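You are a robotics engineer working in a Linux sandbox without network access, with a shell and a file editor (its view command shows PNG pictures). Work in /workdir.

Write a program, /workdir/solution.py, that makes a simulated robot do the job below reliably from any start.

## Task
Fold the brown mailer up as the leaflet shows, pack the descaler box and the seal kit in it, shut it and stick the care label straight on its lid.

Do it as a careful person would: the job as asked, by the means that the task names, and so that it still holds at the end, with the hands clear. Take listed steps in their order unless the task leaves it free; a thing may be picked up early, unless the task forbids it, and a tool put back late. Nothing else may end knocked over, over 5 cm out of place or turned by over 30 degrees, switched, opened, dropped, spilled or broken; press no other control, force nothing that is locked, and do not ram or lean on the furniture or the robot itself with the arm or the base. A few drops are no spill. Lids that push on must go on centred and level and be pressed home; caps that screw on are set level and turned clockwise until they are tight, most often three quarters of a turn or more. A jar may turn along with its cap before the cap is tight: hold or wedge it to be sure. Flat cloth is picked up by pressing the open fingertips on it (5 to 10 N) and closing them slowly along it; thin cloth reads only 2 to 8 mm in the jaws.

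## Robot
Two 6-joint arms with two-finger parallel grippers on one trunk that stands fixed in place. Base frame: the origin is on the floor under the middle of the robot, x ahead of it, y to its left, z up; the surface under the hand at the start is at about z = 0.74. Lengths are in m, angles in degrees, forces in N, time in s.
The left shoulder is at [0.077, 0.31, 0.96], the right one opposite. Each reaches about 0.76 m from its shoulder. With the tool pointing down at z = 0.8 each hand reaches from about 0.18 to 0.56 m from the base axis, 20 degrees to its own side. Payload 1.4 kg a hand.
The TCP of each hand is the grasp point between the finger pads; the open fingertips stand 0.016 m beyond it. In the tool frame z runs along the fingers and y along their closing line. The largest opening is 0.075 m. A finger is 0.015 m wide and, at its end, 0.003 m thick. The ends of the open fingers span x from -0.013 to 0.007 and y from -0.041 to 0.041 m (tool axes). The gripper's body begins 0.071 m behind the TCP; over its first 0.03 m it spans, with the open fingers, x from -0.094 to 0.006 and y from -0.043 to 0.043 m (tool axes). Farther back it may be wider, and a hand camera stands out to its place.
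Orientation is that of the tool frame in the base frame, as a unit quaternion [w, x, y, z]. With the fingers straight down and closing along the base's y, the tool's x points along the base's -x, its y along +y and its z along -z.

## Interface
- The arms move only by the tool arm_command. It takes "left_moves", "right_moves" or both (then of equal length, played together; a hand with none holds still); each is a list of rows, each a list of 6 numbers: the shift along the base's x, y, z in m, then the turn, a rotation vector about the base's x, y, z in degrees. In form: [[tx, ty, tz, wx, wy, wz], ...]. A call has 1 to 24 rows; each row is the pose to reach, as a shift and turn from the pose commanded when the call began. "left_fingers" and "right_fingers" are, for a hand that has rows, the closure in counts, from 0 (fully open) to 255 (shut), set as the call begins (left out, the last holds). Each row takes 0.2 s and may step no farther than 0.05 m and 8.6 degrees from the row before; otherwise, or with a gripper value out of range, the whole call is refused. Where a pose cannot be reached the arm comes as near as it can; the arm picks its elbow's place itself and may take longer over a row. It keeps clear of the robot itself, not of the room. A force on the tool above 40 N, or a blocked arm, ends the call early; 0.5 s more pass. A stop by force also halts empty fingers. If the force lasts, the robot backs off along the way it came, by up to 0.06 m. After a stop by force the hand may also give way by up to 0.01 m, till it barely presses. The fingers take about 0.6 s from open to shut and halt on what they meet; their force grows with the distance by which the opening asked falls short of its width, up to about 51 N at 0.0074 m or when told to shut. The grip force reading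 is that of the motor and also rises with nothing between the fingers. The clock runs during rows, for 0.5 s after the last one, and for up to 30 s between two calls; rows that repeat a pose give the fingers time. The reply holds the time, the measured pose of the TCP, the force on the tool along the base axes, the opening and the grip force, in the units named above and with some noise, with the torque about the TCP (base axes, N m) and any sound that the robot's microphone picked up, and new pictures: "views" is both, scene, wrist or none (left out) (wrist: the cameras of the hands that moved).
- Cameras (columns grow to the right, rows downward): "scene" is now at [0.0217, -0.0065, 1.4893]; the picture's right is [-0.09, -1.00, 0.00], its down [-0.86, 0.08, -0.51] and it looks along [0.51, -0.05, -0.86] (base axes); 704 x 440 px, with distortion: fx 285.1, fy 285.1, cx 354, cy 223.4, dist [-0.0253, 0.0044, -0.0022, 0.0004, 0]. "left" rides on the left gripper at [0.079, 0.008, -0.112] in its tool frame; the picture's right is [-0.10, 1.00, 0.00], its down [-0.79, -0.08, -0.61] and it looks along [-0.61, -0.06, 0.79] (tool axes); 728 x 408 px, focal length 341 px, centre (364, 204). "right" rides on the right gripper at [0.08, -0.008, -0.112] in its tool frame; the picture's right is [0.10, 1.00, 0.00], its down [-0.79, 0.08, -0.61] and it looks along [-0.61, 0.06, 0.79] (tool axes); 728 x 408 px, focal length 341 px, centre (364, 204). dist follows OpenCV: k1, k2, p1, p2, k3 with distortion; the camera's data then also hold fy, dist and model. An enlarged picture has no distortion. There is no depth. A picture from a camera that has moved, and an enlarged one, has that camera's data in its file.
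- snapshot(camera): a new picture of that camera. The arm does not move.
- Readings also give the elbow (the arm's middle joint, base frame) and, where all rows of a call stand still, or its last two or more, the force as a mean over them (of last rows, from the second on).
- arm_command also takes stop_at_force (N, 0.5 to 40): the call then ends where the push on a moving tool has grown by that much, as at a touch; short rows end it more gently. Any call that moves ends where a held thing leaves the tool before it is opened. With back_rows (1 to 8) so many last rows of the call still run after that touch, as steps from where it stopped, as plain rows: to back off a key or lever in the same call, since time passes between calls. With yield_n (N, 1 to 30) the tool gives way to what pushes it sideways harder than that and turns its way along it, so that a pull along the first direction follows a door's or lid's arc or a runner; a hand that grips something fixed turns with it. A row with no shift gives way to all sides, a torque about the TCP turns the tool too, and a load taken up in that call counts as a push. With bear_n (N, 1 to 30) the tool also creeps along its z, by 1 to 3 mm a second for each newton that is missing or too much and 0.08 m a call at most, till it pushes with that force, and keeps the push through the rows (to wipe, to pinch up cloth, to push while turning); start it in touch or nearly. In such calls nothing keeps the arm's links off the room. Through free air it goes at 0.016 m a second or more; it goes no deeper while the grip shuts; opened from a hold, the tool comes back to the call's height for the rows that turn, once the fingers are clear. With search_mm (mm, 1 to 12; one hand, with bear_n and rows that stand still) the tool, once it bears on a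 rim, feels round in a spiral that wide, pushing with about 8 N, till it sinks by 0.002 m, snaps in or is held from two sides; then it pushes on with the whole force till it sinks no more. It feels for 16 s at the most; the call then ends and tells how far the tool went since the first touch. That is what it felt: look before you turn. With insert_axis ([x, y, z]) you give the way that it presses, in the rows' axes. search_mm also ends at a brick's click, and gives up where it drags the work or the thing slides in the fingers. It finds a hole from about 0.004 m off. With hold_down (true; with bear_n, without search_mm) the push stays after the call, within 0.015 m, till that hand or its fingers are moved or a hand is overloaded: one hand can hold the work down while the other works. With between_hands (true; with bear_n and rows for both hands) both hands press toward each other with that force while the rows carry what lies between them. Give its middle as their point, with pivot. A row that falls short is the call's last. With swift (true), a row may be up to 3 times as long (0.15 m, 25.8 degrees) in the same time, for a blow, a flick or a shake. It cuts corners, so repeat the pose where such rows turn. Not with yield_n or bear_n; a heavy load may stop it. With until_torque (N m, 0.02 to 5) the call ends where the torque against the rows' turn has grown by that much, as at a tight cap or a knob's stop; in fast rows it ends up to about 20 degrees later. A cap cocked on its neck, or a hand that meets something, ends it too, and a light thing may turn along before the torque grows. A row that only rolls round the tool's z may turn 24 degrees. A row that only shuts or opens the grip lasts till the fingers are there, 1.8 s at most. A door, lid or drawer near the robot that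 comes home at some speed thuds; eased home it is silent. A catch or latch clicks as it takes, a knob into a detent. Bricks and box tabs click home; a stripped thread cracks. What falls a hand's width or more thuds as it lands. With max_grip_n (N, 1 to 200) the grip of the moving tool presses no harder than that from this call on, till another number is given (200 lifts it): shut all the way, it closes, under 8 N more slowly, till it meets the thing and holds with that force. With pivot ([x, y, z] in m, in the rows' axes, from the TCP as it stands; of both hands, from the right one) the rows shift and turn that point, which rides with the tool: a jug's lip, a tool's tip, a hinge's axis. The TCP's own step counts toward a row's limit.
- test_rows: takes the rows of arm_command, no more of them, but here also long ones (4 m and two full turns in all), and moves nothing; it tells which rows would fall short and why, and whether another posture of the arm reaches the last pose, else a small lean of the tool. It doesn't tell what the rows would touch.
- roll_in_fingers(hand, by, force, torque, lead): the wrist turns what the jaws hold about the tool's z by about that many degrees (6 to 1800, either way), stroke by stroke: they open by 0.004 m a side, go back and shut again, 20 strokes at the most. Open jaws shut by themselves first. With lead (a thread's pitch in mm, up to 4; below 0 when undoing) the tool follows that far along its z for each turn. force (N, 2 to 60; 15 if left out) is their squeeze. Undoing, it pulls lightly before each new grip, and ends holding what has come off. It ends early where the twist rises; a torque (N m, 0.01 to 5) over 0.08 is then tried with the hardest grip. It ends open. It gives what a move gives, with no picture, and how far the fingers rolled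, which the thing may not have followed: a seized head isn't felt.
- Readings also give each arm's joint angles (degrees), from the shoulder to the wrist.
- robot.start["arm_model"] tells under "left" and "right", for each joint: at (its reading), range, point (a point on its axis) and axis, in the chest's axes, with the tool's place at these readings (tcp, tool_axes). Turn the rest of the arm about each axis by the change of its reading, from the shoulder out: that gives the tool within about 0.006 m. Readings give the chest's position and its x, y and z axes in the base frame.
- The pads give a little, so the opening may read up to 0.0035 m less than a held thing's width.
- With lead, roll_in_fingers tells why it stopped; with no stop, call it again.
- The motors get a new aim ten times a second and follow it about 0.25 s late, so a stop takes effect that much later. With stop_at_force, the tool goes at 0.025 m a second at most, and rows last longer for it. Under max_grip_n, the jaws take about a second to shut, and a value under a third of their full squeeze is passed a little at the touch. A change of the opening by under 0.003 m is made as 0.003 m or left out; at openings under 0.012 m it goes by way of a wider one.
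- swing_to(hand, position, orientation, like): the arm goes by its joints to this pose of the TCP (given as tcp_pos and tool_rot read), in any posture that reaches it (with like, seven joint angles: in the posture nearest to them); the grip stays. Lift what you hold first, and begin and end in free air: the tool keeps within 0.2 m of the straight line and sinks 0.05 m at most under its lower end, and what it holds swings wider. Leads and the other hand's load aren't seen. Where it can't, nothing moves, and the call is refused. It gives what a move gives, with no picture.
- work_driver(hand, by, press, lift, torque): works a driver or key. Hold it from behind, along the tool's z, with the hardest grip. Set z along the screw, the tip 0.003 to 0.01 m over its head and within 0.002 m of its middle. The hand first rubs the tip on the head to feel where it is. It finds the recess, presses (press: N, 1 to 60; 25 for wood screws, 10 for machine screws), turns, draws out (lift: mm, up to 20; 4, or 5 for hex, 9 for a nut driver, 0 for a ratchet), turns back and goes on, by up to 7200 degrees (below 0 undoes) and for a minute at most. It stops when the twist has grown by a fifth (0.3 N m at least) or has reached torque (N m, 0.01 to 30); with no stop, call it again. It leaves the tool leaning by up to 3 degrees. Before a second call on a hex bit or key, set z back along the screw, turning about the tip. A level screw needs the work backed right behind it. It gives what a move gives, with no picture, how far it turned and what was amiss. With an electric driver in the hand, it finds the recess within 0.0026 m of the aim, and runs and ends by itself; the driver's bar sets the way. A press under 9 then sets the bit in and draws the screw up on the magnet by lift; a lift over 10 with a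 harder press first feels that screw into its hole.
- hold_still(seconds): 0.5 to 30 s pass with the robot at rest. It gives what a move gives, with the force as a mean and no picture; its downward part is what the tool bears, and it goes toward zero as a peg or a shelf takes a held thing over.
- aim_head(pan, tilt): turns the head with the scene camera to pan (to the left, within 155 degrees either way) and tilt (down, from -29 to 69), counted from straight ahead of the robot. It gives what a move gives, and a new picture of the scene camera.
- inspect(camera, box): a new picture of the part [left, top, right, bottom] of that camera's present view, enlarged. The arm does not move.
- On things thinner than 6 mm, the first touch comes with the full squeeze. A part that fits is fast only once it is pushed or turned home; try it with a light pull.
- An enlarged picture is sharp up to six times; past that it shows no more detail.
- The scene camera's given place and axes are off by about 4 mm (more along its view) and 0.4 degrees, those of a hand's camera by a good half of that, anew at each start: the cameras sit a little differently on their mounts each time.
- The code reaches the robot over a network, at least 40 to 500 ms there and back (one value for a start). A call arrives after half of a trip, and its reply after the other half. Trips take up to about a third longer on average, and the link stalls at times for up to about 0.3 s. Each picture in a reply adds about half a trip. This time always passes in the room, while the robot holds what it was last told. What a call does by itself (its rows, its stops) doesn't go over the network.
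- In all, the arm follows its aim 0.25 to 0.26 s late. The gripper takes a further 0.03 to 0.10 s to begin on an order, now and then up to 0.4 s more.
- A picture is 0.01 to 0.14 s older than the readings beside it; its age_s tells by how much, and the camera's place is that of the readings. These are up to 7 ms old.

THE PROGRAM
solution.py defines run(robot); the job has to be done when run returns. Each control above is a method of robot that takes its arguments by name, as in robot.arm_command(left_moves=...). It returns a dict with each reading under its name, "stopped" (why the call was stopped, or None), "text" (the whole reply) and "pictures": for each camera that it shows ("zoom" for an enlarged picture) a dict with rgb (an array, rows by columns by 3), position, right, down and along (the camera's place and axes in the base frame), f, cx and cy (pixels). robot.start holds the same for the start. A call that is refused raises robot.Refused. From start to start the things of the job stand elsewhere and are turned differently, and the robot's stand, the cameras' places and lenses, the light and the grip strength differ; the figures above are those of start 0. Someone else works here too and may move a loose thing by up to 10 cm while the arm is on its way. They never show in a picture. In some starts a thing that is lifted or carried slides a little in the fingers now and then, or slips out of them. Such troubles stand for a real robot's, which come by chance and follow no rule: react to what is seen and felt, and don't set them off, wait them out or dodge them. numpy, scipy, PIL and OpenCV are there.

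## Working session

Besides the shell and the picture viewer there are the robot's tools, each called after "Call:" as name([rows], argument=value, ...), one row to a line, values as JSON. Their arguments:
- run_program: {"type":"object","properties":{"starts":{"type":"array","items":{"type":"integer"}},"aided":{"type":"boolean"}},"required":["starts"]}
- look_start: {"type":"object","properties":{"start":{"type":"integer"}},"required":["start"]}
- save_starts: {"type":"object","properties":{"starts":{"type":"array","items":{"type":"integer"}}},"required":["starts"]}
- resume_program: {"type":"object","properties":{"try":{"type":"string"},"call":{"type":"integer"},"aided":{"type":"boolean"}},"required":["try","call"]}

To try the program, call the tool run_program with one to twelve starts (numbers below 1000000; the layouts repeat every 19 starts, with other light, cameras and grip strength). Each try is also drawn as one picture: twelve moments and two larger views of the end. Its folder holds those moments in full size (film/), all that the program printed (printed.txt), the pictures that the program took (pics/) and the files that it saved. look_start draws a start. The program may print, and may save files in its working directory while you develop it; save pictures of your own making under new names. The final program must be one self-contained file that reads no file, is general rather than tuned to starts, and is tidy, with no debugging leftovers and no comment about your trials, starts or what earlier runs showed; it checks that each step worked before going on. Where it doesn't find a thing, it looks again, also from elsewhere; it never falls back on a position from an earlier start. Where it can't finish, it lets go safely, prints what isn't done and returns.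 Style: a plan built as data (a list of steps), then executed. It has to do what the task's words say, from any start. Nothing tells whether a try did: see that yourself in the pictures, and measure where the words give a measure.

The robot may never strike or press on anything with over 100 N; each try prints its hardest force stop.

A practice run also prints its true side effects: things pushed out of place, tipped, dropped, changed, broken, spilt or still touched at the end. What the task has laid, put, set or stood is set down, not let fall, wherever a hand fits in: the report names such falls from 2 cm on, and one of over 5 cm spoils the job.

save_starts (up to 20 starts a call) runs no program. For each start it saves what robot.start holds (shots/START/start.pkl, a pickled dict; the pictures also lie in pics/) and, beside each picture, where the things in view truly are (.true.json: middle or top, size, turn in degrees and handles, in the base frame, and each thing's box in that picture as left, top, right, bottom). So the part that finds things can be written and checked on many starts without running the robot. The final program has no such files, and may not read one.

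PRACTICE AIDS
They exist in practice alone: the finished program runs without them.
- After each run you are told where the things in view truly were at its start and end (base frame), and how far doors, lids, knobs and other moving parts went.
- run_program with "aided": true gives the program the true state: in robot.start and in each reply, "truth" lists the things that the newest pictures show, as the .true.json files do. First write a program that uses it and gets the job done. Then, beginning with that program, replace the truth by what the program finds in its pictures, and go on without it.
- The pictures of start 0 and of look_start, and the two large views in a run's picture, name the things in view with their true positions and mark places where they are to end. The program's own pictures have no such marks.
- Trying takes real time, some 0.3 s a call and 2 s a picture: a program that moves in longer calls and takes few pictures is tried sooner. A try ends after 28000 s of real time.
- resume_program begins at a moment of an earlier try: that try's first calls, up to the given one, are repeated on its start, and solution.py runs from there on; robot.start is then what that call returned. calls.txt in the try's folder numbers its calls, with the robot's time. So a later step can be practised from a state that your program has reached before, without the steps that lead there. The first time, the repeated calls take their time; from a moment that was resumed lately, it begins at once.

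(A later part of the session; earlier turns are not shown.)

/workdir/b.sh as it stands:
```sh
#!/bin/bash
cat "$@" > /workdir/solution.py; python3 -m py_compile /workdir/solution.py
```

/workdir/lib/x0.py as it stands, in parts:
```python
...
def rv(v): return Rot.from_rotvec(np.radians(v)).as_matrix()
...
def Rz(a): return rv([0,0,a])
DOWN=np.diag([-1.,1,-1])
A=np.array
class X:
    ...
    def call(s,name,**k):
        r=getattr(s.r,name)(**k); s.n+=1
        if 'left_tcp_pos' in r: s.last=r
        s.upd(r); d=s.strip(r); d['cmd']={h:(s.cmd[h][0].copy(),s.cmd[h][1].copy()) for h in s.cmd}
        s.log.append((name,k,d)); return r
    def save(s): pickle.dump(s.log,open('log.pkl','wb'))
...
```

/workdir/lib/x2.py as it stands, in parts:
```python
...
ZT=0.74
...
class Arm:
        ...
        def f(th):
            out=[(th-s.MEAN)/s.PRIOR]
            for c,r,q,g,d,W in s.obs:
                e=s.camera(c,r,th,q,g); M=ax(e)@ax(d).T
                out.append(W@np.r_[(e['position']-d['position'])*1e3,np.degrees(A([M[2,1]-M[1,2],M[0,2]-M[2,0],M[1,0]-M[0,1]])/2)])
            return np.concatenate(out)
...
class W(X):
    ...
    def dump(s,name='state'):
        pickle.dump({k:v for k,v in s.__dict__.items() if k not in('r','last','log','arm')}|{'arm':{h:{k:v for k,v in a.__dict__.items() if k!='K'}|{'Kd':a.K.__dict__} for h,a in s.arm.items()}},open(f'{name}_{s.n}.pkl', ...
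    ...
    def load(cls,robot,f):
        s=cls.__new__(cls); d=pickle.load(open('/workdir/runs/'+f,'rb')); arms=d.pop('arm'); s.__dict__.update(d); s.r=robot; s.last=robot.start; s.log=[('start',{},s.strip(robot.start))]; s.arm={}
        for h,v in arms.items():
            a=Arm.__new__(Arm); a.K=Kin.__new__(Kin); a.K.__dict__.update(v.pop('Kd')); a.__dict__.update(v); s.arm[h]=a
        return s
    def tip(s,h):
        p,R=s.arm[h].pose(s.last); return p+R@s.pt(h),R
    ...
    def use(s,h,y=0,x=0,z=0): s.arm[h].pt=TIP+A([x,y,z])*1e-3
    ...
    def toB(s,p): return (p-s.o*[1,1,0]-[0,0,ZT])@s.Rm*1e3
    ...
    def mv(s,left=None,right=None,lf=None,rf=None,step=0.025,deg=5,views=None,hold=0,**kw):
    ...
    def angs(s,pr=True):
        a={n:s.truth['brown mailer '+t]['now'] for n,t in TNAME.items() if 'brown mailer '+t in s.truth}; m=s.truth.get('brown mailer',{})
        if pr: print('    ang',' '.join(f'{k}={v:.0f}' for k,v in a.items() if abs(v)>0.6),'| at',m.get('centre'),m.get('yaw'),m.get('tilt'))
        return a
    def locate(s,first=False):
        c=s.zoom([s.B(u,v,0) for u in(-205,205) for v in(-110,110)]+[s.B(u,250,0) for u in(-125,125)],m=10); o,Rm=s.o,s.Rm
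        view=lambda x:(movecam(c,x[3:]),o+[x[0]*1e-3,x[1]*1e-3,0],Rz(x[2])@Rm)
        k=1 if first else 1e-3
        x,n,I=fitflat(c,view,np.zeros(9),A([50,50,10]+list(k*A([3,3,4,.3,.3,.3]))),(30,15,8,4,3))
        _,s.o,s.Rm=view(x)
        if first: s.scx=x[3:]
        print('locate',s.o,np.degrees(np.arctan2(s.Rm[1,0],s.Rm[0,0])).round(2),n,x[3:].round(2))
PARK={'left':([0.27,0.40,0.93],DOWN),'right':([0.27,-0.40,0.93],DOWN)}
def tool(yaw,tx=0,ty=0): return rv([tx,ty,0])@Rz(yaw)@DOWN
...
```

Call:
resume_program(try="005_start14", call=19, aided=true)

```text
start 14: the program ran to its end; ended at 344 s after 57 calls; force stops 0; side effects: cs box is still touched; picture: runs/020_start14/film.png
truly, at the start (base frame, m): brown mailer middle [0.319, -0.082, 0.741], turned -91.0 degrees; descaler box middle [0.352, 0.183, 0.757], turned -109.0 degrees; brown mailer inside top [0.323, -0.082, 0.742], turned -91.0 degrees; seal kit middle [0.433, 0.159, 0.757], turned -104.0 degrees; care label middle [0.389, -0.513, 0.815], turned -55.0 degrees; brown mailer right inner wall middle [0.316, -0.253, 0.741], turned to -0.0 degrees (shut 90.0, open 0.0); brown mailer right wall top middle [0.316, -0.223, 0.741], turned to -0.0 degrees (shut 90.0, open 0.0); brown mailer right outer wall middle [0.317, -0.192, 0.741], turned to -0.0 degrees (shut 90.0, open 0.0); brown mailer right front ear middle [0.244, -0.178, 0.741], turned to -0.0 degrees (shut 90.0, open 0.0); brown mailer right back ear middle [0.39, -0.181, 0.741], turned to 0.0 degrees (shut 90.0, open 0.0); trim ring middle [0.481, 0.39, 0.758], turned -90.0 degrees; trim ring middle [0.481, 0.32, 0.758], turned -90.0 degrees; brown mailer right lid wing middle [0.467, -0.178, 0.741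], turned to 0.0 degrees (shut 90.0, open 0.0); brown mailer front wall middle [0.245, -0.08, 0.741], turned to 0.0 degrees (shut 90.0, open 0.0); brown mailer back wall middle [0.394, -0.083, 0.741], turned to -0.0 degrees (shut 90.0, open 0.0); panel dial middle [0.529, 0.39, 0.756], turned -90.0 degrees
truly, at the end (base frame, m): brown mailer middle [0.32, -0.081, 0.741], turned -91.0 degrees; descaler box middle [0.352, 0.183, 0.757], turned -109.0 degrees; brown mailer inside top [0.324, -0.081, 0.742], turned -91.0 degrees; seal kit middle [0.433, 0.159, 0.757], turned -104.0 degrees; care label middle [0.389, -0.513, 0.815], turned -55.0 degrees; brown mailer left outer wall middle [0.322, 0.029, 0.741], turned to 0.1 degrees (shut 90.0, open 0.0); brown mailer left wall top middle [0.323, 0.06, 0.741], turned to -0.1 degrees (shut 90.0, open 0.0); brown mailer left back ear middle [0.395, 0.015, 0.741], turned to 0.1 degrees (shut 90.0, open 0.0); brown mailer left front ear middle [0.249, 0.018, 0.741], turned to 0.1 degrees (shut 90.0, open 0.0); brown mailer left inner wall middle [0.323, 0.09, 0.741], turned to -0.0 degrees (shut 90.0, open 0.0); brown mailer back wall middle [0.395, -0.083, 0.741], turned to 0.0 degrees (shut 90.0, open 0.0); brown mailer front wall middle [0.245, -0.08, 0.741], turned to 0.1 degrees (shut 90.0, open 0.0); brown mailer right front ear middle [0.245, -0.178, 0.741], turned to 0.0 degrees (shut 90.0, open 0.0); brown mailer right back ear middle [0.391, -0.181, 0.741], turned to 0.0 degrees (shut 90.0, open 0.0); brown mailer right outer wall middle [0.319, -0.154, 0.769], turned to 106.1 degrees (shut 90.0, open 0.0); brown mailer right inner wall middle [0.319, -0.129, 0.825], turned to 13.5 degrees (shut 90.0, open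 0.0)
truly, parts that move: brown mailer right inner wall turns from 90 (shut) to 0 (open) degrees: -0 at the start, -0 to 39.5 on the way, 13.5 at the end; brown mailer right wall top turns from 90 (shut) to 0 (open) degrees: -0 at the start, -0 to 17.6 on the way, 2 at the end; brown mailer right outer wall turns from 90 (shut) to 0 (open) degrees: -0 at the start, -0 to 172 on the way, 106.1 at the end; brown mailer right front ear turns from 90 (shut) to 0 (open) degrees: -0 at the start, -0 to -0 on the way, 0 at the end; brown mailer right back ear turns from 90 (shut) to 0 (open) degrees: 0 at the start, 0 to 0 on the way, 0 at the end; brown mailer right lid wing turns from 90 (shut) to 0 (open) degrees: 0 at the start, 0 to 0 on the way, 0 at the end; brown mailer front wall turns from 90 (shut) to 0 (open) degrees: 0 at the start, 0 to 0.2 on the way, 0.1 at the end; brown mailer back wall turns from 90 (shut) to 0 (open) degrees: -0 at the start, -0 to -0 on the way, 0 at the end
9.] 0
    wait 89.0 [200.  -0.  25.] [-1.  -0.   0.8] [19.0, 5.4, 18.0] [181.  59.] 0
    100 93.5 [81. -1. 39.] [ 0.7 -0.9 -0.3] [89.8, 5.3, 18.0] [ 58. 114.] 0
    free 98.0 [200.   0.  14.] [-1.3 -1.9  1.5] [33.9, 5.3, 18.0] [163.  83.] 0
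    wait 108.7 [200.   0.  14.] [-2.3 -1.6  1. ] [33.9, 5.3, 18.0] [163.  83.] 0
    100 112.8 [81. -0. 39.] [ 0.3  0.1 -3.2] [89.5, 5.4, 18.1] [ 59. 115.] 0
    held 143.4 [81. -0. 40.] [ 0.5  0.2 -2. ] [90.0, 5.4, 18.0] [ 58. 114.] 0
    free 147.7 [200.  -0.  15.] [-1.4  0.3  2.1] [39.3, 5.2, 17.9] [155.  90.] 0
    wait 158.3 [201.  -0.  15.] [-1.6 -0.1  0. ] [39.3, 5.2, 17.9] [155.  90.] 0
    130 163.0 [61. -2. 33.] [ 2.  -2.2  1. ] [122.6, 5.3, 18.0] [-0. 84.] 0
    free 167.7 [200.  -1.  15.] [-0.1 -1.9 -0.5] [61.0, 5.3, 17.9] [116. 111.] 0
    wait 178.3 [200.  -1.  15.] [-0.9 -1.6  0.2] [61.0, 5.2, 17.9] [117. 111.] 0
    155 183.2 [48. -1. 21.] [ 1.1 -0.9  0.9] [150.8, 5.2, 17.9] [-30.  36.] 0
    free 188.1 [200.  -0.  14.] [ 0.4  0.7 -1. ] [78.0, 5.2, 17.9] [ 83. 117.] 0
    wait 198.7 [200.  -0.  14.] [-0.3 -0.8  0.2] [78.0, 5.2, 17.9] [ 83. 117.] 0
    180 203.8 [44. -1.  7.] [ 2.8 -0.9  5. ] [172.0, 2.0, 12.5] [-37.   2.] 0
    free 209.2 [200.  -1.  14.] [-0.3 -1.  -0.5] [92.6, 3.0, 12.5] [ 60. 116.] 0
    wait 219.8 [200.  -1.  14.] [-0.2 -0.9 -0.3] [92.6, 3.0, 12.5] [ 60. 116.] 0
    180 224.7 [43. -1.  7.] [ 1.2 -1.3  3.3] [172.0, 2.0, 12.4] [-37.   2.] 0
    held 235.3 [43. -1.  7.] [ 1.3 -1.7  4.3] [172.0, 2.0, 12.4] [-37.   2.] 0
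    free 240.6 [199.  -0.  15.] [-1.5 -2.8  1. ] [105.9, 2.0, 13.4] [ 34. 108.] 0
    wait 251.2 [200.   0.  15.] [-0.6 -0.1 -0.3] [105.9, 2.0, 13.4] [ 34. 108.] 0
    180 256.2 [43. -1.  8.] [ 1.6 -1.2  3. ] [172.0, 2.0, 12.5] [-37.   2.] 0
    held 286.8 [43. -1.  8.] [ 2.4 -0.7  3.7] [172.0, 2.0, 12.5] [-37.   2.] 0
    free 291.9 [200.  -0.  14.] [-1.4 -1.8 -0.1] [106.1, 2.0, 13.5] [ 34. 108.] 0
    wait 302.5 [200.  -0.  14.] [-0.2 -1.   0.4] [106.1, 2.0, 13.5] [ 34. 108.] 0
    180 307.4 [44. -1.  7.] [ 2.  -0.3  2.3] [172.0, 2.0, 12.5] [-37.   2.] 0
    free 312.5 [201.  -1.  15.] [ 0.2  1.4 -0.8] [106.1, 2.0, 13.4] [ 34. 108.] 0
    wait 323.1 [200.  -1.  15.] [0.1 0.  0.7] [106.1, 2.0, 13.4] [ 34. 108.] 0
    180 328.1 [43. -1.  8.] [ 1.9 -1.   2.6] [172.0, 2.0, 12.4] [-37.   2.] 0
    free 333.1 [199.  -2.  14.] [-1.1 -0.1  0.5] [106.1, 2.0, 13.5] [ 34. 108.] 0
    wait 343.8 [199.  -2.  14.] [-0.9 -1.3  0.8] [106.1, 2.0, 13.5] [ 34. 108.] 0
197.45982456207275
```

```bash
cd /workdir
cat >> lib/x2.py <<'EOF'

c_=lambda a:np.cos(np.radians(a)); s_=lambda a:np.sin(np.radians(a))
def pr(x,tag,keys=None,hs=('left','right')):
    a=x.angs(0); m=x.truth.get('brown mailer',{}); out=f'#{x.n} {tag}'
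    for h in hs: out+=f' {h[0]}{x.toB(x.tip(h)[0]).round(0).astype(int)}F{(A(x.last[h+"_wrist_force"])@x.Rm).round(0).astype(int)}'
    out+=' '+' '.join(f'{k}={v:.0f}' for k,v in a.items() if (abs(v)>0.9 if keys is None else k in keys))
    if m: out+=f' @{x.toB(A(m["centre"])).round(0).astype(int)} {(m["yaw"]-np.degrees(np.arctan2(x.Rm[1,0],x.Rm[0,0]))+180)%360-180:.0f} t{m["tilt"]}'
    print(out); return a
def retruth(x):
    m=x.truth['brown mailer']; x.o=A(m['centre'])*[1,1,0]+[0,0,.7408]; x.Rm=Rz(m['yaw'])
def run(robot):
    x=W.load(robot,STATE) if STATE else W(robot); t0=time.time()
    try: main(x)
    finally: x.save(); x.dump(); print('end call',x.n,'real',round(time.time()-t0))
EOF
cat > exp/e9.py <<'EOF'
STATE='005_start14/state_19.pkl'
def main(x):
    B=x.B; R={'left':tool(0,-10),'right':tool(0,10)}
    P={'left':(-110,0),'right':(110,0)}
    x.mv(**{h:[(B(*P[h],60),R[h])] for h in P},lf=255,rf=255,views='wrist')
    for goal,yaw in[((.38,-.07),-105),((.38,-.07),-90),((.38,-.07),-90)]:
        x.mv(**{h:[(B(*P[h],20),R[h]),(B(*P[h],8),R[h])] for h in P})
        x.mv(**{h:[(B(*P[h],2.5),R[h]),(B(*P[h],2.5),R[h],(0,0,-3))] for h in P},step=.003)
        W_={}
        for h in P:
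            p0=B(*P[h],2.5); p1=A([*goal,ZT])+Rz(yaw)@A([*P[h],2.5])*1e-3; d=p1-p0; F=x.Rm.T@(d/max(np.linalg.norm(d),.01)*2.5)+[0,0,-3]
            W_[h]=[(p0+d*1.5*k/12,R[h],F) for k in range(13)]+[(p0+d*1.5,R[h],(0,0,-1)),(p0+d*1.5+[0,0,.02],R[h])]
        x.mv(**W_); pr(x,'slid'); retruth(x); print(x.truth['brown mailer'])
    x.mv(left=[(B(-110,0,80),None),PARK['left']],right=[(B(110,0,80),None),PARK['right']]); retruth(x); x.locate()
EOF
./b.sh lib/x[012].py exp/e9.py
```

```text
(no output)
```

Call:
resume_program(try="005_start14", call=19, aided=true)

```text
start 14: the program ran to its end; ended at 81 s after 12 calls; force stops 0; side effects: none; picture: runs/021_start14/film.png
truly, at the start (base frame, m): brown mailer middle [0.319, -0.082, 0.741], turned -91.0 degrees; descaler box middle [0.352, 0.183, 0.757], turned -109.0 degrees; brown mailer inside top [0.323, -0.082, 0.742], turned -91.0 degrees; seal kit middle [0.433, 0.159, 0.757], turned -104.0 degrees; care label middle [0.389, -0.513, 0.815], turned -55.0 degrees; brown mailer right inner wall middle [0.316, -0.253, 0.741], turned to -0.0 degrees (shut 90.0, open 0.0); brown mailer right wall top middle [0.316, -0.223, 0.741], turned to -0.0 degrees (shut 90.0, open 0.0); brown mailer right outer wall middle [0.317, -0.192, 0.741], turned to -0.0 degrees (shut 90.0, open 0.0); brown mailer right front ear middle [0.244, -0.178, 0.741], turned to -0.0 degrees (shut 90.0, open 0.0); brown mailer right back ear middle [0.39, -0.181, 0.741], turned to 0.0 degrees (shut 90.0, open 0.0); trim ring middle [0.481, 0.39, 0.758], turned -90.0 degrees; trim ring middle [0.481, 0.32, 0.758], turned -90.0 degrees; brown mailer right lid wing middle [0.467, -0.178, 0.741], turned to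 0.0 degrees (shut 90.0, open 0.0); brown mailer front wall middle [0.245, -0.08, 0.741], turned to 0.0 degrees (shut 90.0, open 0.0); brown mailer back wall middle [0.394, -0.083, 0.741], turned to -0.0 degrees (shut 90.0, open 0.0); panel dial middle [0.529, 0.39, 0.756], turned -90.0 degrees
truly, at the end (base frame, m): brown mailer middle [0.377, -0.071, 0.741], turned -91.0 degrees; descaler box middle [0.36, 0.195, 0.757], turned -100.0 degrees; brown mailer inside top [0.381, -0.071, 0.742], turned -91.0 degrees; seal kit middle [0.442, 0.183, 0.757], turned -96.0 degrees; care label middle [0.389, -0.513, 0.815], turned -55.0 degrees; label feeder middle [0.438, -0.478, 0.777], turned -55.0 degrees; trim ring middle [0.481, 0.39, 0.758], turned -90.0 degrees; brown mailer right inner wall middle [0.375, -0.243, 0.741], turned to 0.0 degrees (shut 90.0, open 0.0); trim ring middle [0.481, 0.32, 0.758], turned -90.0 degrees; brown mailer right wall top middle [0.375, -0.212, 0.741], turned to 0.1 degrees (shut 90.0, open 0.0); brown mailer right front ear middle [0.303, -0.168, 0.741], turned to 0.0 degrees (shut 90.0, open 0.0); care set board middle [0.401, 0.19, 0.744], turned -98.0 degrees; panel dial middle [0.529, 0.39, 0.756], turned -90.0 degrees; brown mailer right outer wall middle [0.376, -0.181, 0.741], turned to -0.0 degrees (shut 90.0, open 0.0); panel dial rack middle [0.521, 0.355, 0.749], turned -90.0 degrees; panel dial middle [0.529, 0.32, 0.756], turned -90.0 degrees
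truly, parts that move: brown mailer right inner wall turns from 90 (shut) to 0 (open) degrees: -0 at the start, -0 to -0 on the way, 0 at the end; brown mailer right wall top turns from 90 (shut) to 0 (open) degrees: -0 at the start, -0 to 0.1 on the way, 0.1 at the end; brown mailer right outer wall turns from 90 (shut) to 0 (open) degrees: -0 at the start, -0 to -0 on the way, -0 at the end; brown mailer right front ear turns from 90 (shut) to 0 (open) degrees: -0 at the start, -0 to -0 on the way, 0 at the end; brown mailer right back ear turns from 90 (shut) to 0 (open) degrees: 0 at the start, 0 to 0 on the way, 0 at the end; brown mailer right lid wing turns from 90 (shut) to 0 (open) degrees: 0 at the start, 0 to 0 on the way, 0 at the end; brown mailer front wall turns from 90 (shut) to 0 (open) degrees: 0 at the start, 0 to 0 on the way, 0 at the end; brown mailer back wall turns from 90 (shut) to 0 (open) degrees: -0 at the start, -0 to -0 on the way, -0 at the end
#23 slid l[-127  128   20]F[ 1  0 -2] r[86 49 21]F[ 1  0 -3]  @[-15  71   1] -11 t0
{'name': 'brown mailer', 'centre': [0.392, -0.069, 0.741], 'size': [0.161, 0.092, 0.002], 'yaw': -102.0, 'tilt': 0, 'foot_top_z': [0.74, 0.742]}
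#26 slid l[-103  -52   22]F[ 1  5 -2] r[111  18  22]F[-2  3 -2]  @[  6 -16   1] 10 t0
{'name': 'brown mailer', 'centre': [0.375, -0.072, 0.741], 'size': [0.161, 0.092, 0.002], 'yaw': -92.0, 'tilt': 0, 'foot_top_z': [0.74, 0.742]}
#29 slid l[-114    0   21]F[1 0 0] r[106  13  22]F[ 0  3 -2]  @[-1  2  1] 1 t0
{'name': 'brown mailer', 'centre': [0.377, -0.071, 0.741], 'size': [0.161, 0.092, 0.002], 'yaw': -91.0, 'tilt': 0, 'foot_top_z': [0.74, 0.742]}
locate [ 0.3781 -0.0724  0.7408] -90.78 445 [-0.  0. -0.  0.  0.  0.]
end call 31 real 21
```

```bash
cd /workdir
cat > lib/x3.py <<'EOF'
Z=A([0,0,1.])
class Flap:
    def __init__(s,x,h,O,e,L,yaw):
        s.x=x; s.h=h; s.O=A([*O,.75]); s.e=A([*e,0.]); s.L=L; s.yaw=yaw; s.lean=0
    def R(s,t,lean=0): return s.x.Rm@rv(t*np.cross(Z,s.e))@rv(lean*s.e)@Rz(90+s.yaw)@DOWN
    def at(s,d,z,t=0,F=0,Fz=0,lean=0): return (s.x.B(*(s.O*[1,1,0]+s.e*d+Z*z)),s.R(t,lean),-F*s.e-Fz*Z)
    def arc(s,th,r,n,t=0,F=0,lean=0): return s.at(r*c_(th)+n*s_(th),.75+r*s_(th)-n*c_(th),t,F,0,lean)
    def mv(s,w,**k): return s.x.mv(**{s.h:w},**k)
    def bite1(s,rise=6.5):
        e=s.L+3
        s.mv([s.at(e+8,15),s.at(e+5,4),s.at(e+4,0,0,0,1)],step=.005,hold=1)
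        s.mv([s.at(e,0,0,4,1),s.at(e,0,0,4,1),s.at(e,0,0,4),s.at(e,rise,0,4)],step=.001,hold=1)
    def release(s,z):
        s.mv([s.at(s.L+8,z)],step=.005)
EOF
cat > exp/e10.py <<'EOF'
STATE='021_start14/state_31.pkl'
def main(x):
    B=x.B; RL=tool(0,-35); f=Flap(x,'right',(45,-46),(0,-1),57.8,90); P=lambda t:pr(x,t)
    x.mv(left=[(B(-65,25,80),RL),(B(-65,25,10),RL),(B(-65,25,3),RL),(B(-65,25,3),RL,(0,0,-12))],right=[f.at(70,90),f.at(70,20)],lf=255,rf=255,views='wrist'); P('hold')
    x.call('snapshot',camera='scene')
    f.bite1(); P('bite1'); f.release(6.5); P('rel'); print(x.angs(0).get('front'))
    e=f.L+3
    f.mv([f.at(e+4,0,0,0,1)],step=.004); P('down')
    f.mv([f.at(e,0,0,4,.5),f.at(e,0,0,4),f.at(e,3,5,4)],step=.0015); P('in')
    for th,t in[(10,15),(15,25),(20,30),(30,30),(45,30)]:
        f.mv([f.arc(th,f.L+1-th/5,4,t,4*min(1,(50-th)/20))],step=.003); P(th)
    if x.angs(0)['front']<20: return
    for th in(60,90,120,150,170):
        f.mv([f.arc(t,42,4,30-max(0,t-90)*.3) for t in(th-15,th)],step=.008); P(th)
    x.call('hold_still',seconds=6); P('held')
    x.call('snapshot',camera='scene')
    f.mv([f.arc(t,42,4,30-max(0,t-90)*.3) for t in range(160,60,-15)]+[f.at(60,40,20),f.at(60,90,10)],step=.01); P('free')
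    x.call('snapshot',camera='scene')
EOF
./b.sh lib/x[0-3].py exp/e10.py
```

```text
(no output)
```

Call:
resume_program(try="021_start14", call=31, aided=true)

```text
start 14: the program ran to its end; ended at 104 s after 13 calls; force stops 0; side effects: cs box is still touched; picture: runs/022_start14/film.png
truly, at the start (base frame, m): brown mailer middle [0.319, -0.082, 0.741], turned -91.0 degrees; descaler box middle [0.352, 0.183, 0.757], turned -109.0 degrees; brown mailer inside top [0.323, -0.082, 0.742], turned -91.0 degrees; seal kit middle [0.433, 0.159, 0.757], turned -104.0 degrees; care label middle [0.389, -0.513, 0.815], turned -55.0 degrees; brown mailer right inner wall middle [0.316, -0.253, 0.741], turned to -0.0 degrees (shut 90.0, open 0.0); brown mailer right wall top middle [0.316, -0.223, 0.741], turned to -0.0 degrees (shut 90.0, open 0.0); brown mailer right outer wall middle [0.317, -0.192, 0.741], turned to -0.0 degrees (shut 90.0, open 0.0); brown mailer right front ear middle [0.244, -0.178, 0.741], turned to -0.0 degrees (shut 90.0, open 0.0); brown mailer right back ear middle [0.39, -0.181, 0.741], turned to 0.0 degrees (shut 90.0, open 0.0); trim ring middle [0.481, 0.39, 0.758], turned -90.0 degrees; trim ring middle [0.481, 0.32, 0.758], turned -90.0 degrees; brown mailer right lid wing middle [0.467, -0.178, 0.741], turned to 0.0 degrees (shut 90.0, open 0.0); brown mailer front wall middle [0.245, -0.08, 0.741], turned to 0.0 degrees (shut 90.0, open 0.0); brown mailer back wall middle [0.394, -0.083, 0.741], turned to -0.0 degrees (shut 90.0, open 0.0); panel dial middle [0.529, 0.39, 0.756], turned -90.0 degrees
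truly, at the end (base frame, m): brown mailer middle [0.382, -0.073, 0.741], turned -88.0 degrees; descaler box middle [0.36, 0.195, 0.757], turned -100.0 degrees; brown mailer inside top [0.386, -0.073, 0.742], turned -88.0 degrees; seal kit middle [0.442, 0.183, 0.757], turned -96.0 degrees; brown mailer left outer wall middle [0.377, 0.037, 0.741], turned to 0.1 degrees (shut 90.0, open 0.0); brown mailer left back ear middle [0.451, 0.028, 0.741], turned to 0.1 degrees (shut 90.0, open 0.0); brown mailer front wall middle [0.307, -0.076, 0.741], turned to 0.3 degrees (shut 90.0, open 0.0); brown mailer left wall top middle [0.376, 0.068, 0.741], turned to 0.2 degrees (shut 90.0, open 0.0); brown mailer right front ear middle [0.313, -0.174, 0.741], turned to 0.0 degrees (shut 90.0, open 0.0); brown mailer back wall middle [0.457, -0.07, 0.741], turned to 0.0 degrees (shut 90.0, open 0.0); brown mailer left inner wall middle [0.375, 0.099, 0.741], turned to 0.1 degrees (shut 90.0, open 0.0); brown mailer left front ear middle [0.305, 0.022, 0.741], turned to 0.0 degrees (shut 90.0, open 0.0); brown mailer left lid wing middle [0.527, 0.027, 0.741], turned to 0.1 degrees (shut 90.0, open 0.0); brown mailer right outer wall middle [0.386, -0.183, 0.741], turned to 0.0 degrees (shut 90.0, open 0.0); brown mailer lid middle [0.531, -0.067, 0.741], turned to -0.0 degrees (shut 90.0, open 0.0); brown mailer right wall top middle [0.387, -0.214, 0.741], turned to 0.1 degrees (shut 90.0, open 0.0)
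truly, parts that move: brown mailer right inner wall turns from 90 (shut) to 0 (open) degrees: -0 at the start, -0 to -0 on the way, 0 at the end; brown mailer right wall top turns from 90 (shut) to 0 (open) degrees: -0 at the start, -0 to 0.1 on the way, 0.1 at the end; brown mailer right outer wall turns from 90 (shut) to 0 (open) degrees: -0 at the start, -0 to 0.2 on the way, 0 at the end; brown mailer right front ear turns from 90 (shut) to 0 (open) degrees: -0 at the start, -0 to -0 on the way, 0 at the end; brown mailer right back ear turns from 90 (shut) to 0 (open) degrees: 0 at the start, 0 to 0 on the way, 0 at the end; brown mailer right lid wing turns from 90 (shut) to 0 (open) degrees: 0 at the start, 0 to 0 on the way, 0 at the end; brown mailer front wall turns from 90 (shut) to 0 (open) degrees: 0 at the start, 0 to 4.4 on the way, 0.3 at the end; brown mailer back wall turns from 90 (shut) to 0 (open) degrees: -0 at the start, -0 to -0 on the way, 0 at the end
#33 hold l[-68  24  -1]F[-1 -1 13] r[  48 -118   20]F[0 1 1]  @[-1 -1  1] -0 t0
#36 bite1 l[-68  25  -1]F[-1 -1 12] r[ 42 -92  10]F[ 0 -1 -1] front=1 @[0 1 1] 1 t0
#37 rel l[-68  25  -1]F[-1  0 13] r[  45 -111    6]F[-1  2 -3] front=1 @[0 1 1] 1 t0
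1.2
#38 down l[-68  25  -1]F[-1  0 12] r[  46 -112    1]F[ 0 -1  6] front=1 @[0 1 1] 1 t0
#39 in l[-67  25  -1]F[-1  0 12] r[ 49 -98   6]F[-3  2 -3] front=4 @[1 3 1] 3 t0
#40 10 l[-67  25  -1]F[ 0 -1 13] r[ 41 -86  15]F[-2  2 -2]  @[1 4 1] 3 t0
#41 15 l[-67  25  -1]F[-1  0 13] r[ 42 -87  20]F[-1  1  0]  @[1 4 1] 3 t0
#42 20 l[-67  25  -1]F[ 0 -1 12] r[ 42 -86  25]F[-1  2  2]  @[1 4 1] 3 t0
#43 30 l[-67  25  -1]F[ 0 -1 13] r[ 42 -81  33]F[ 1  0 -1]  @[1 4 1] 3 t0
#44 45 l[-67  25  -1]F[-1  0 13] r[ 45 -82  35]F[ 1  0 -1]  @[1 4 1] 3 t0
end call 44 real 16
```

```bash
cd /workdir; cat > exp/e11.py <<'EOF'
STATE='021_start14/state_31.pkl'
def main(x):
    B=x.B; RL=tool(-90,-20); f=Flap(x,'right',(25,-46),(0,-1),57.8,90); P=lambda t:pr(x,t)
    x.mv(left=[(B(25,38,80),RL),(B(25,38,10),RL),(B(25,38,3),RL),(B(25,38,3),RL,(0,0,-15))],right=[f.at(75,90),f.at(75,20)],lf=255,rf=255,views='wrist'); P('hold')
    for fi,t,F in[(255,0,4),(255,-5,4),(255,0,7),(0,3,4),(0,3,7),(255,0,2.5),(255,3,4)]:
        x.use('right',y=0 if fi else 37.5); e=f.L+(3 if fi else 0)
        if not fi: x.use('right',y=37.5*np.sign((f.R(0)[:,1]@x.Rm)@f.e))
        f.mv([f.at(e+8,15,t),f.at(e+5,4,t),f.at(e+4,0,t,0,1)],step=.005,hold=1,rf=fi); out=[]
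        def rec():
            p=x.toB(x.tip('right')[0]); a=x.angs(0)['front']; out.append(f'{p[1]:.1f},{p[2]:.1f}/{57.8*s_(a):.1f}')
        rec(); f.mv([f.at(e,0,t,F,1),f.at(e,0,t,F,1),f.at(e,0,t,F)],step=.001,hold=1); rec()
        for z in(1.5,3,4.5,6,7.5,9): f.mv([f.at(e,z,t,F)],step=.001); rec()
        x.call('hold_still',seconds=3); rec(); print(fi,t,F,' '.join(out)); P('')
        f.mv([f.at(e+10,9,t),f.at(e+10,20,t),f.at(50,20,t),f.at(50,2,t,0,3),f.at(50,15,t)],step=.01)
EOF
./b.sh lib/x[0-3].py exp/e11.py
```

```text
(no output)
```

Call:
resume_program(try="021_start14", call=31, aided=true)

```text
start 14: the program ran to its end; ended at 208 s after 72 calls; force stops 2, the hardest at 43 N; side effects: cs box is still touched; picture: runs/023_start14/film.png
truly, at the start (base frame, m): brown mailer middle [0.319, -0.082, 0.741], turned -91.0 degrees; descaler box middle [0.352, 0.183, 0.757], turned -109.0 degrees; brown mailer inside top [0.323, -0.082, 0.742], turned -91.0 degrees; seal kit middle [0.433, 0.159, 0.757], turned -104.0 degrees; care label middle [0.389, -0.513, 0.815], turned -55.0 degrees; brown mailer right inner wall middle [0.316, -0.253, 0.741], turned to -0.0 degrees (shut 90.0, open 0.0); brown mailer right wall top middle [0.316, -0.223, 0.741], turned to -0.0 degrees (shut 90.0, open 0.0); brown mailer right outer wall middle [0.317, -0.192, 0.741], turned to -0.0 degrees (shut 90.0, open 0.0); brown mailer right front ear middle [0.244, -0.178, 0.741], turned to -0.0 degrees (shut 90.0, open 0.0); brown mailer right back ear middle [0.39, -0.181, 0.741], turned to 0.0 degrees (shut 90.0, open 0.0); trim ring middle [0.481, 0.39, 0.758], turned -90.0 degrees; trim ring middle [0.481, 0.32, 0.758], turned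 -90.0 degrees; brown mailer right lid wing middle [0.467, -0.178, 0.741], turned to 0.0 degrees (shut 90.0, open 0.0); brown mailer front wall middle [0.245, -0.08, 0.741], turned to 0.0 degrees (shut 90.0, open 0.0); brown mailer back wall middle [0.394, -0.083, 0.741], turned to -0.0 degrees (shut 90.0, open 0.0); panel dial middle [0.529, 0.39, 0.756], turned -90.0 degrees
truly, at the end (base frame, m): brown mailer middle [0.397, -0.073, 0.741], turned -89.0 degrees; descaler box middle [0.36, 0.195, 0.757], turned -100.0 degrees; brown mailer inside top [0.401, -0.073, 0.742], turned -89.0 degrees; seal kit middle [0.442, 0.183, 0.757], turned -96.0 degrees; care label middle [0.389, -0.513, 0.815], turned -55.0 degrees; brown mailer front wall middle [0.322, -0.075, 0.741], turned to -0.0 degrees (shut 90.0, open 0.0); brown mailer back wall middle [0.472, -0.071, 0.741], turned to 0.1 degrees (shut 90.0, open 0.0); brown mailer right front ear middle [0.326, -0.173, 0.741], turned to 0.1 degrees (shut 90.0, open 0.0); brown mailer right outer wall middle [0.4, -0.183, 0.741], turned to 0.1 degrees (shut 90.0, open 0.0); brown mailer right back ear middle [0.472, -0.169, 0.741], turned to 0.0 degrees (shut 90.0, open 0.0); brown mailer right wall top middle [0.4, -0.214, 0.741], turned to 0.1 degrees (shut 90.0, open 0.0); brown mailer left front ear middle [0.321, 0.023, 0.741], turned to 0.1 degrees (shut 90.0, open 0.0); brown mailer lid middle [0.546, -0.069, 0.741], turned to -0.0 degrees (shut 90.0, open 0.0); brown mailer left back ear middle [0.468, 0.027, 0.741], turned to 0.1 degrees (shut 90.0, open 0.0); brown mailer left outer wall middle [0.394, 0.037, 0.741], turned to -0.0 degrees (shut 90.0, open 0.0); brown mailer right lid wing middle [0.548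, -0.163, 0.741], turned to 0.0 degrees (shut 90.0, open 0.0)
truly, parts that move: brown mailer right inner wall turns from 90 (shut) to 0 (open) degrees: -0 at the start, -0 to -0 on the way, -0 at the end; brown mailer right wall top turns from 90 (shut) to 0 (open) degrees: -0 at the start, -0 to 0.1 on the way, 0.1 at the end; brown mailer right outer wall turns from 90 (shut) to 0 (open) degrees: -0 at the start, -0 to 0.1 on the way, 0.1 at the end; brown mailer right front ear turns from 90 (shut) to 0 (open) degrees: -0 at the start, -0 to 0.1 on the way, 0.1 at the end; brown mailer right back ear turns from 90 (shut) to 0 (open) degrees: 0 at the start, 0 to 0 on the way, 0 at the end; brown mailer right lid wing turns from 90 (shut) to 0 (open) degrees: 0 at the start, 0 to 0 on the way, 0 at the end; brown mailer front wall turns from 90 (shut) to 0 (open) degrees: 0 at the start, -0.3 to 0 on the way, -0 at the end; brown mailer back wall turns from 90 (shut) to 0 (open) degrees: -0 at the start, -0 to 0.1 on the way, 0.1 at the end
 76 None ['right hand out of reach, approached as far as the arm can: row 2 (row 2: the arm would meet the other arm; short by 0.004 m and 0.0 degrees)']
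0 3 7 -208.1,17.1/0.0 -204.3,20.4/0.0 -204.1,20.7/0.0 -204.1,20.7/0.0 -204.1,20.7/0.0 -204.2,20.8/0.0 -204.1,20.8/0.0 -204.1,20.8/0.0 -204.1,20.8/0.0
#82  l[23 36 -1]F[ 0  0 16] r[  33 -204   21]F[ -6 -14  27]  @[-1 -1  1] -0 t0
  !! 83 stopped in row 11 (right hand): the force on the tool passed its limit at 43 N (the readings are from after the stop); the commanded pose is now the measured one ['stops so far: 1, the hardest at 43 N', 'stopped in row 11 (right hand): the force on the tool passed its limit at 43 N (the readings are from after the stop); the commanded pose is now the measured one']
  !! 84 None ['stops so far: 1, the hardest at 43 N']
  !! 85 None ['stops so far: 1, the hardest at 43 N']
  !! 86 None ['stops so far: 1, the hardest at 43 N']
  !! 87 None ['stops so far: 1, the hardest at 43 N']
  !! 88 None ['stops so far: 1, the hardest at 43 N']
  !! 89 None ['stops so far: 1, the hardest at 43 N']
  !! 90 None ['stops so far: 1, the hardest at 43 N']
  !! 91 None ['stops so far: 1, the hardest at 43 N']
255 0 2.5 -109.6,0.1/0.0 -108.5,0.5/0.0 -105.9,0.9/0.0 -101.9,1.2/0.0 -94.3,2.1/0.0 -92.6,2.2/0.0 -92.3,2.1/0.0 -92.3,2.2/0.0 -92.1,2.3/0.0
#92  l[26 39  3]F[-1  0  0] r[ 27 -92   2]F[0 0 0]  @[ 0 11  1] 3 t0
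  !! 93 None ['stops so far: 1, the hardest at 43 N']
  !! 94 None ['stops so far: 1, the hardest at 43 N']
  !! 95 None ['stops so far: 1, the hardest at 43 N']
  !! 96 None ['stops so far: 1, the hardest at 43 N']
  !! 97 None ['stops so far: 1, the hardest at 43 N']
  !! 98 None ['stops so far: 1, the hardest at 43 N']
  !! 99 None ['stops so far: 1, the hardest at 43 N']
  !! 100 None ['stops so far: 1, the hardest at 43 N']
  !! 101 None ['stops so far: 1, the hardest at 43 N']
255 3 4 -108.1,0.2/-0.3 -106.3,0.8/-0.3 -106.2,1.3/-0.2 -106.0,1.3/-0.2 -90.5,2.3/-0.0 -90.2,2.4/-0.0 -90.0,2.8/0.0 -89.9,3.0/0.0 -89.7,3.1/0.0
#102  l[26 39  3]F[0 0 0] r[ 29 -90   3]F[ 0 -2 -2]  @[ 0 12  1] 3 t0
  !! 103 stopped in row 10 (right hand): the force on the tool passed its limit at 40 N (the readings are from after the stop); the commanded pose is now the measured one ['stops so far: 2, the hardest at 43 N', 'stopped in row 10 (right hand): the force on the tool passed its limit at 40 N (the readings are from after the stop); the commanded pose is now the measured one']
end call 103 real 81
```

```bash
cd /workdir; head -30 runs/023_start14/printed.txt | cut -c1-260; ls runs/023_start14/film
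```

```text
#33 hold l[23 35 -1]F[-4 -4 16] r[  27 -123   20]F[0 1 0]  @[-1 -1  1] -0 t0
  !! 34 None ['right hand out of reach, approached as far as the arm can: row 2 (row 2: the arm would meet the other arm; short by 0.006 m and 0.0 degrees)']
  !! 35 None ['right hand out of reach, approached as far as the arm can: row 1 (row 1: the arm would meet the other arm; short by 0.006 m and 1.0 degrees)']
  !! 36 None ['right hand out of reach, approached as far as the arm can: row 2 (row 2: the arm would meet the other arm; short by 0.006 m and 1.0 degrees)']
255 0 4 -121.3,17.1/0.0 -121.3,17.1/0.0 -121.2,17.1/0.0 -121.2,17.1/0.0 -121.2,17.1/0.0 -121.1,17.1/0.0 -121.1,17.1/0.0 -121.1,17.1/0.0 -120.9,17.1/0.0
#42  l[23 36 -1]F[-1 -1 16] r[  27 -121   17]F[ 0 -1  0]  @[-1 -1  1] -0 t0
  !! 43 None ['right hand out of reach, approached as far as the arm can: row 11 (row 11: the arm would meet the other arm; short by 0.003 m and 0.0 degrees)']
  !! 45 None ['right hand out of reach, approached as far as the arm can: row 4 (row 4: the arm would meet the other arm; short by 0.003 m and 1.0 degrees)']
  !! 46 None ['right hand out of reach, approached as far as the arm can: row 2 (row 2: the arm would meet the other arm; short by 0.005 m and 1.0 degrees)']
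255 -5 4 -146.7,0.7/0.0 -131.5,1.0/0.0 -131.1,1.0/0.0 -131.1,1.0/0.0 -131.1,1.0/0.0 -131.2,1.1/0.0 -131.5,1.0/0.0 -131.3,1.2/0.0 -131.3,1.2/0.0
#52  l[23 36 -1]F[-1 -2 16] r[  32 -131    1]F[ 0 -1  1]  @[-1 -1  1] -0 t0
  !! 53 None ['right hand out of reach, approached as far as the arm can: row 11 (row 11: the arm would meet the other arm; short by 0.004 m and 0.0 degrees)']
255 0 7 -137.3,-0.8/0.0 -133.4,0.2/0.0 -133.3,0.6/0.0 -133.3,0.7/0.0 -133.3,1.1/0.0 -133.2,1.3/0.0 -130.0,1.4/0.0 -122.4,1.3/0.0 -121.5,1.2/0.0
#62  l[23 36 -1]F[-1 -1 16] r[  34 -122    1]F[ 0 -1  1]  @[-1 -1  1] -0 t0
  !! 65 None ['right hand out of reach, approached as far as the arm can: row 3 (row 3: the arm would meet the other arm; short by 0.006 m and 1.0 degrees)']
  !! 66 None ['right hand out of reach, approached as far as the arm can: row 2 (row 2: the arm would meet the other arm; short by 0.006 m and 1.0 degrees)']
0 3 4 -206.1,20.2/0.0 -205.2,21.1/0.0 -205.3,21.1/0.0 -205.3,21.2/0.0 -205.3,21.2/0.0 -205.3,21.1/0.0 -205.3,21.1/0.0 -205.3,21.1/0.0 -205.3,21.2/0.0
#72  l[23 36 -1]F[ 0 -1 16] r[  33 -205   21]F[ -3 -13  23]  @[-1 -1  1] -0 t0
  !! 76 None ['right hand out of reach, approached as far as the arm can: row 2 (row 2: the arm would meet the other arm; short by 0.004 m and 0.0 degrees)']
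0 3 7 -208.1,17.1/0.0 -204.3,20.4/0.0 -204.1,20.7/0.0 -204.1,20.7/0.0 -204.1,20.7/0.0 -204.2,20.8/0.0 -204.1,20.8/0.0 -204.1,20.8/0.0 -204.1,20.8/0.0
#82  l[23 36 -1]F[ 0  0 16] r[  33 -204   21]F[ -6 -14  27]  @[-1 -1  1] -0 t0
  !! 83 stopped in row 11 (right hand): the force on the tool passed its limit at 43 N (the readings are from after the stop); the commanded pose is now the measured one ['stops so far: 1, the hardest at 43 N', 'stopped in row 11 (right hand): the force on the
  !! 84 None ['stops so far: 1, the hardest at 43 N']
  !! 85 None ['stops so far: 1, the hardest at 43 N']
  !! 86 None ['stops so far: 1, the hardest at 43 N']
  !! 87 None ['stops so far: 1, the hardest at 43 N']
  !! 88 None ['stops so far: 1, the hardest at 43 N']
  !! 89 None ['stops so far: 1, the hardest at 43 N']
  !! 90 None ['stops so far: 1, the hardest at 43 N']
  !! 91 None ['stops so far: 1, the hardest at 43 N']
00_81s.png
01_87s.png
02_98s.png
03_104s.png
04_118s.png
05_125s.png
06_142s.png
07_152s.png
08_169s.png
09_178s.png
10_198s.png
11_208s.png
```

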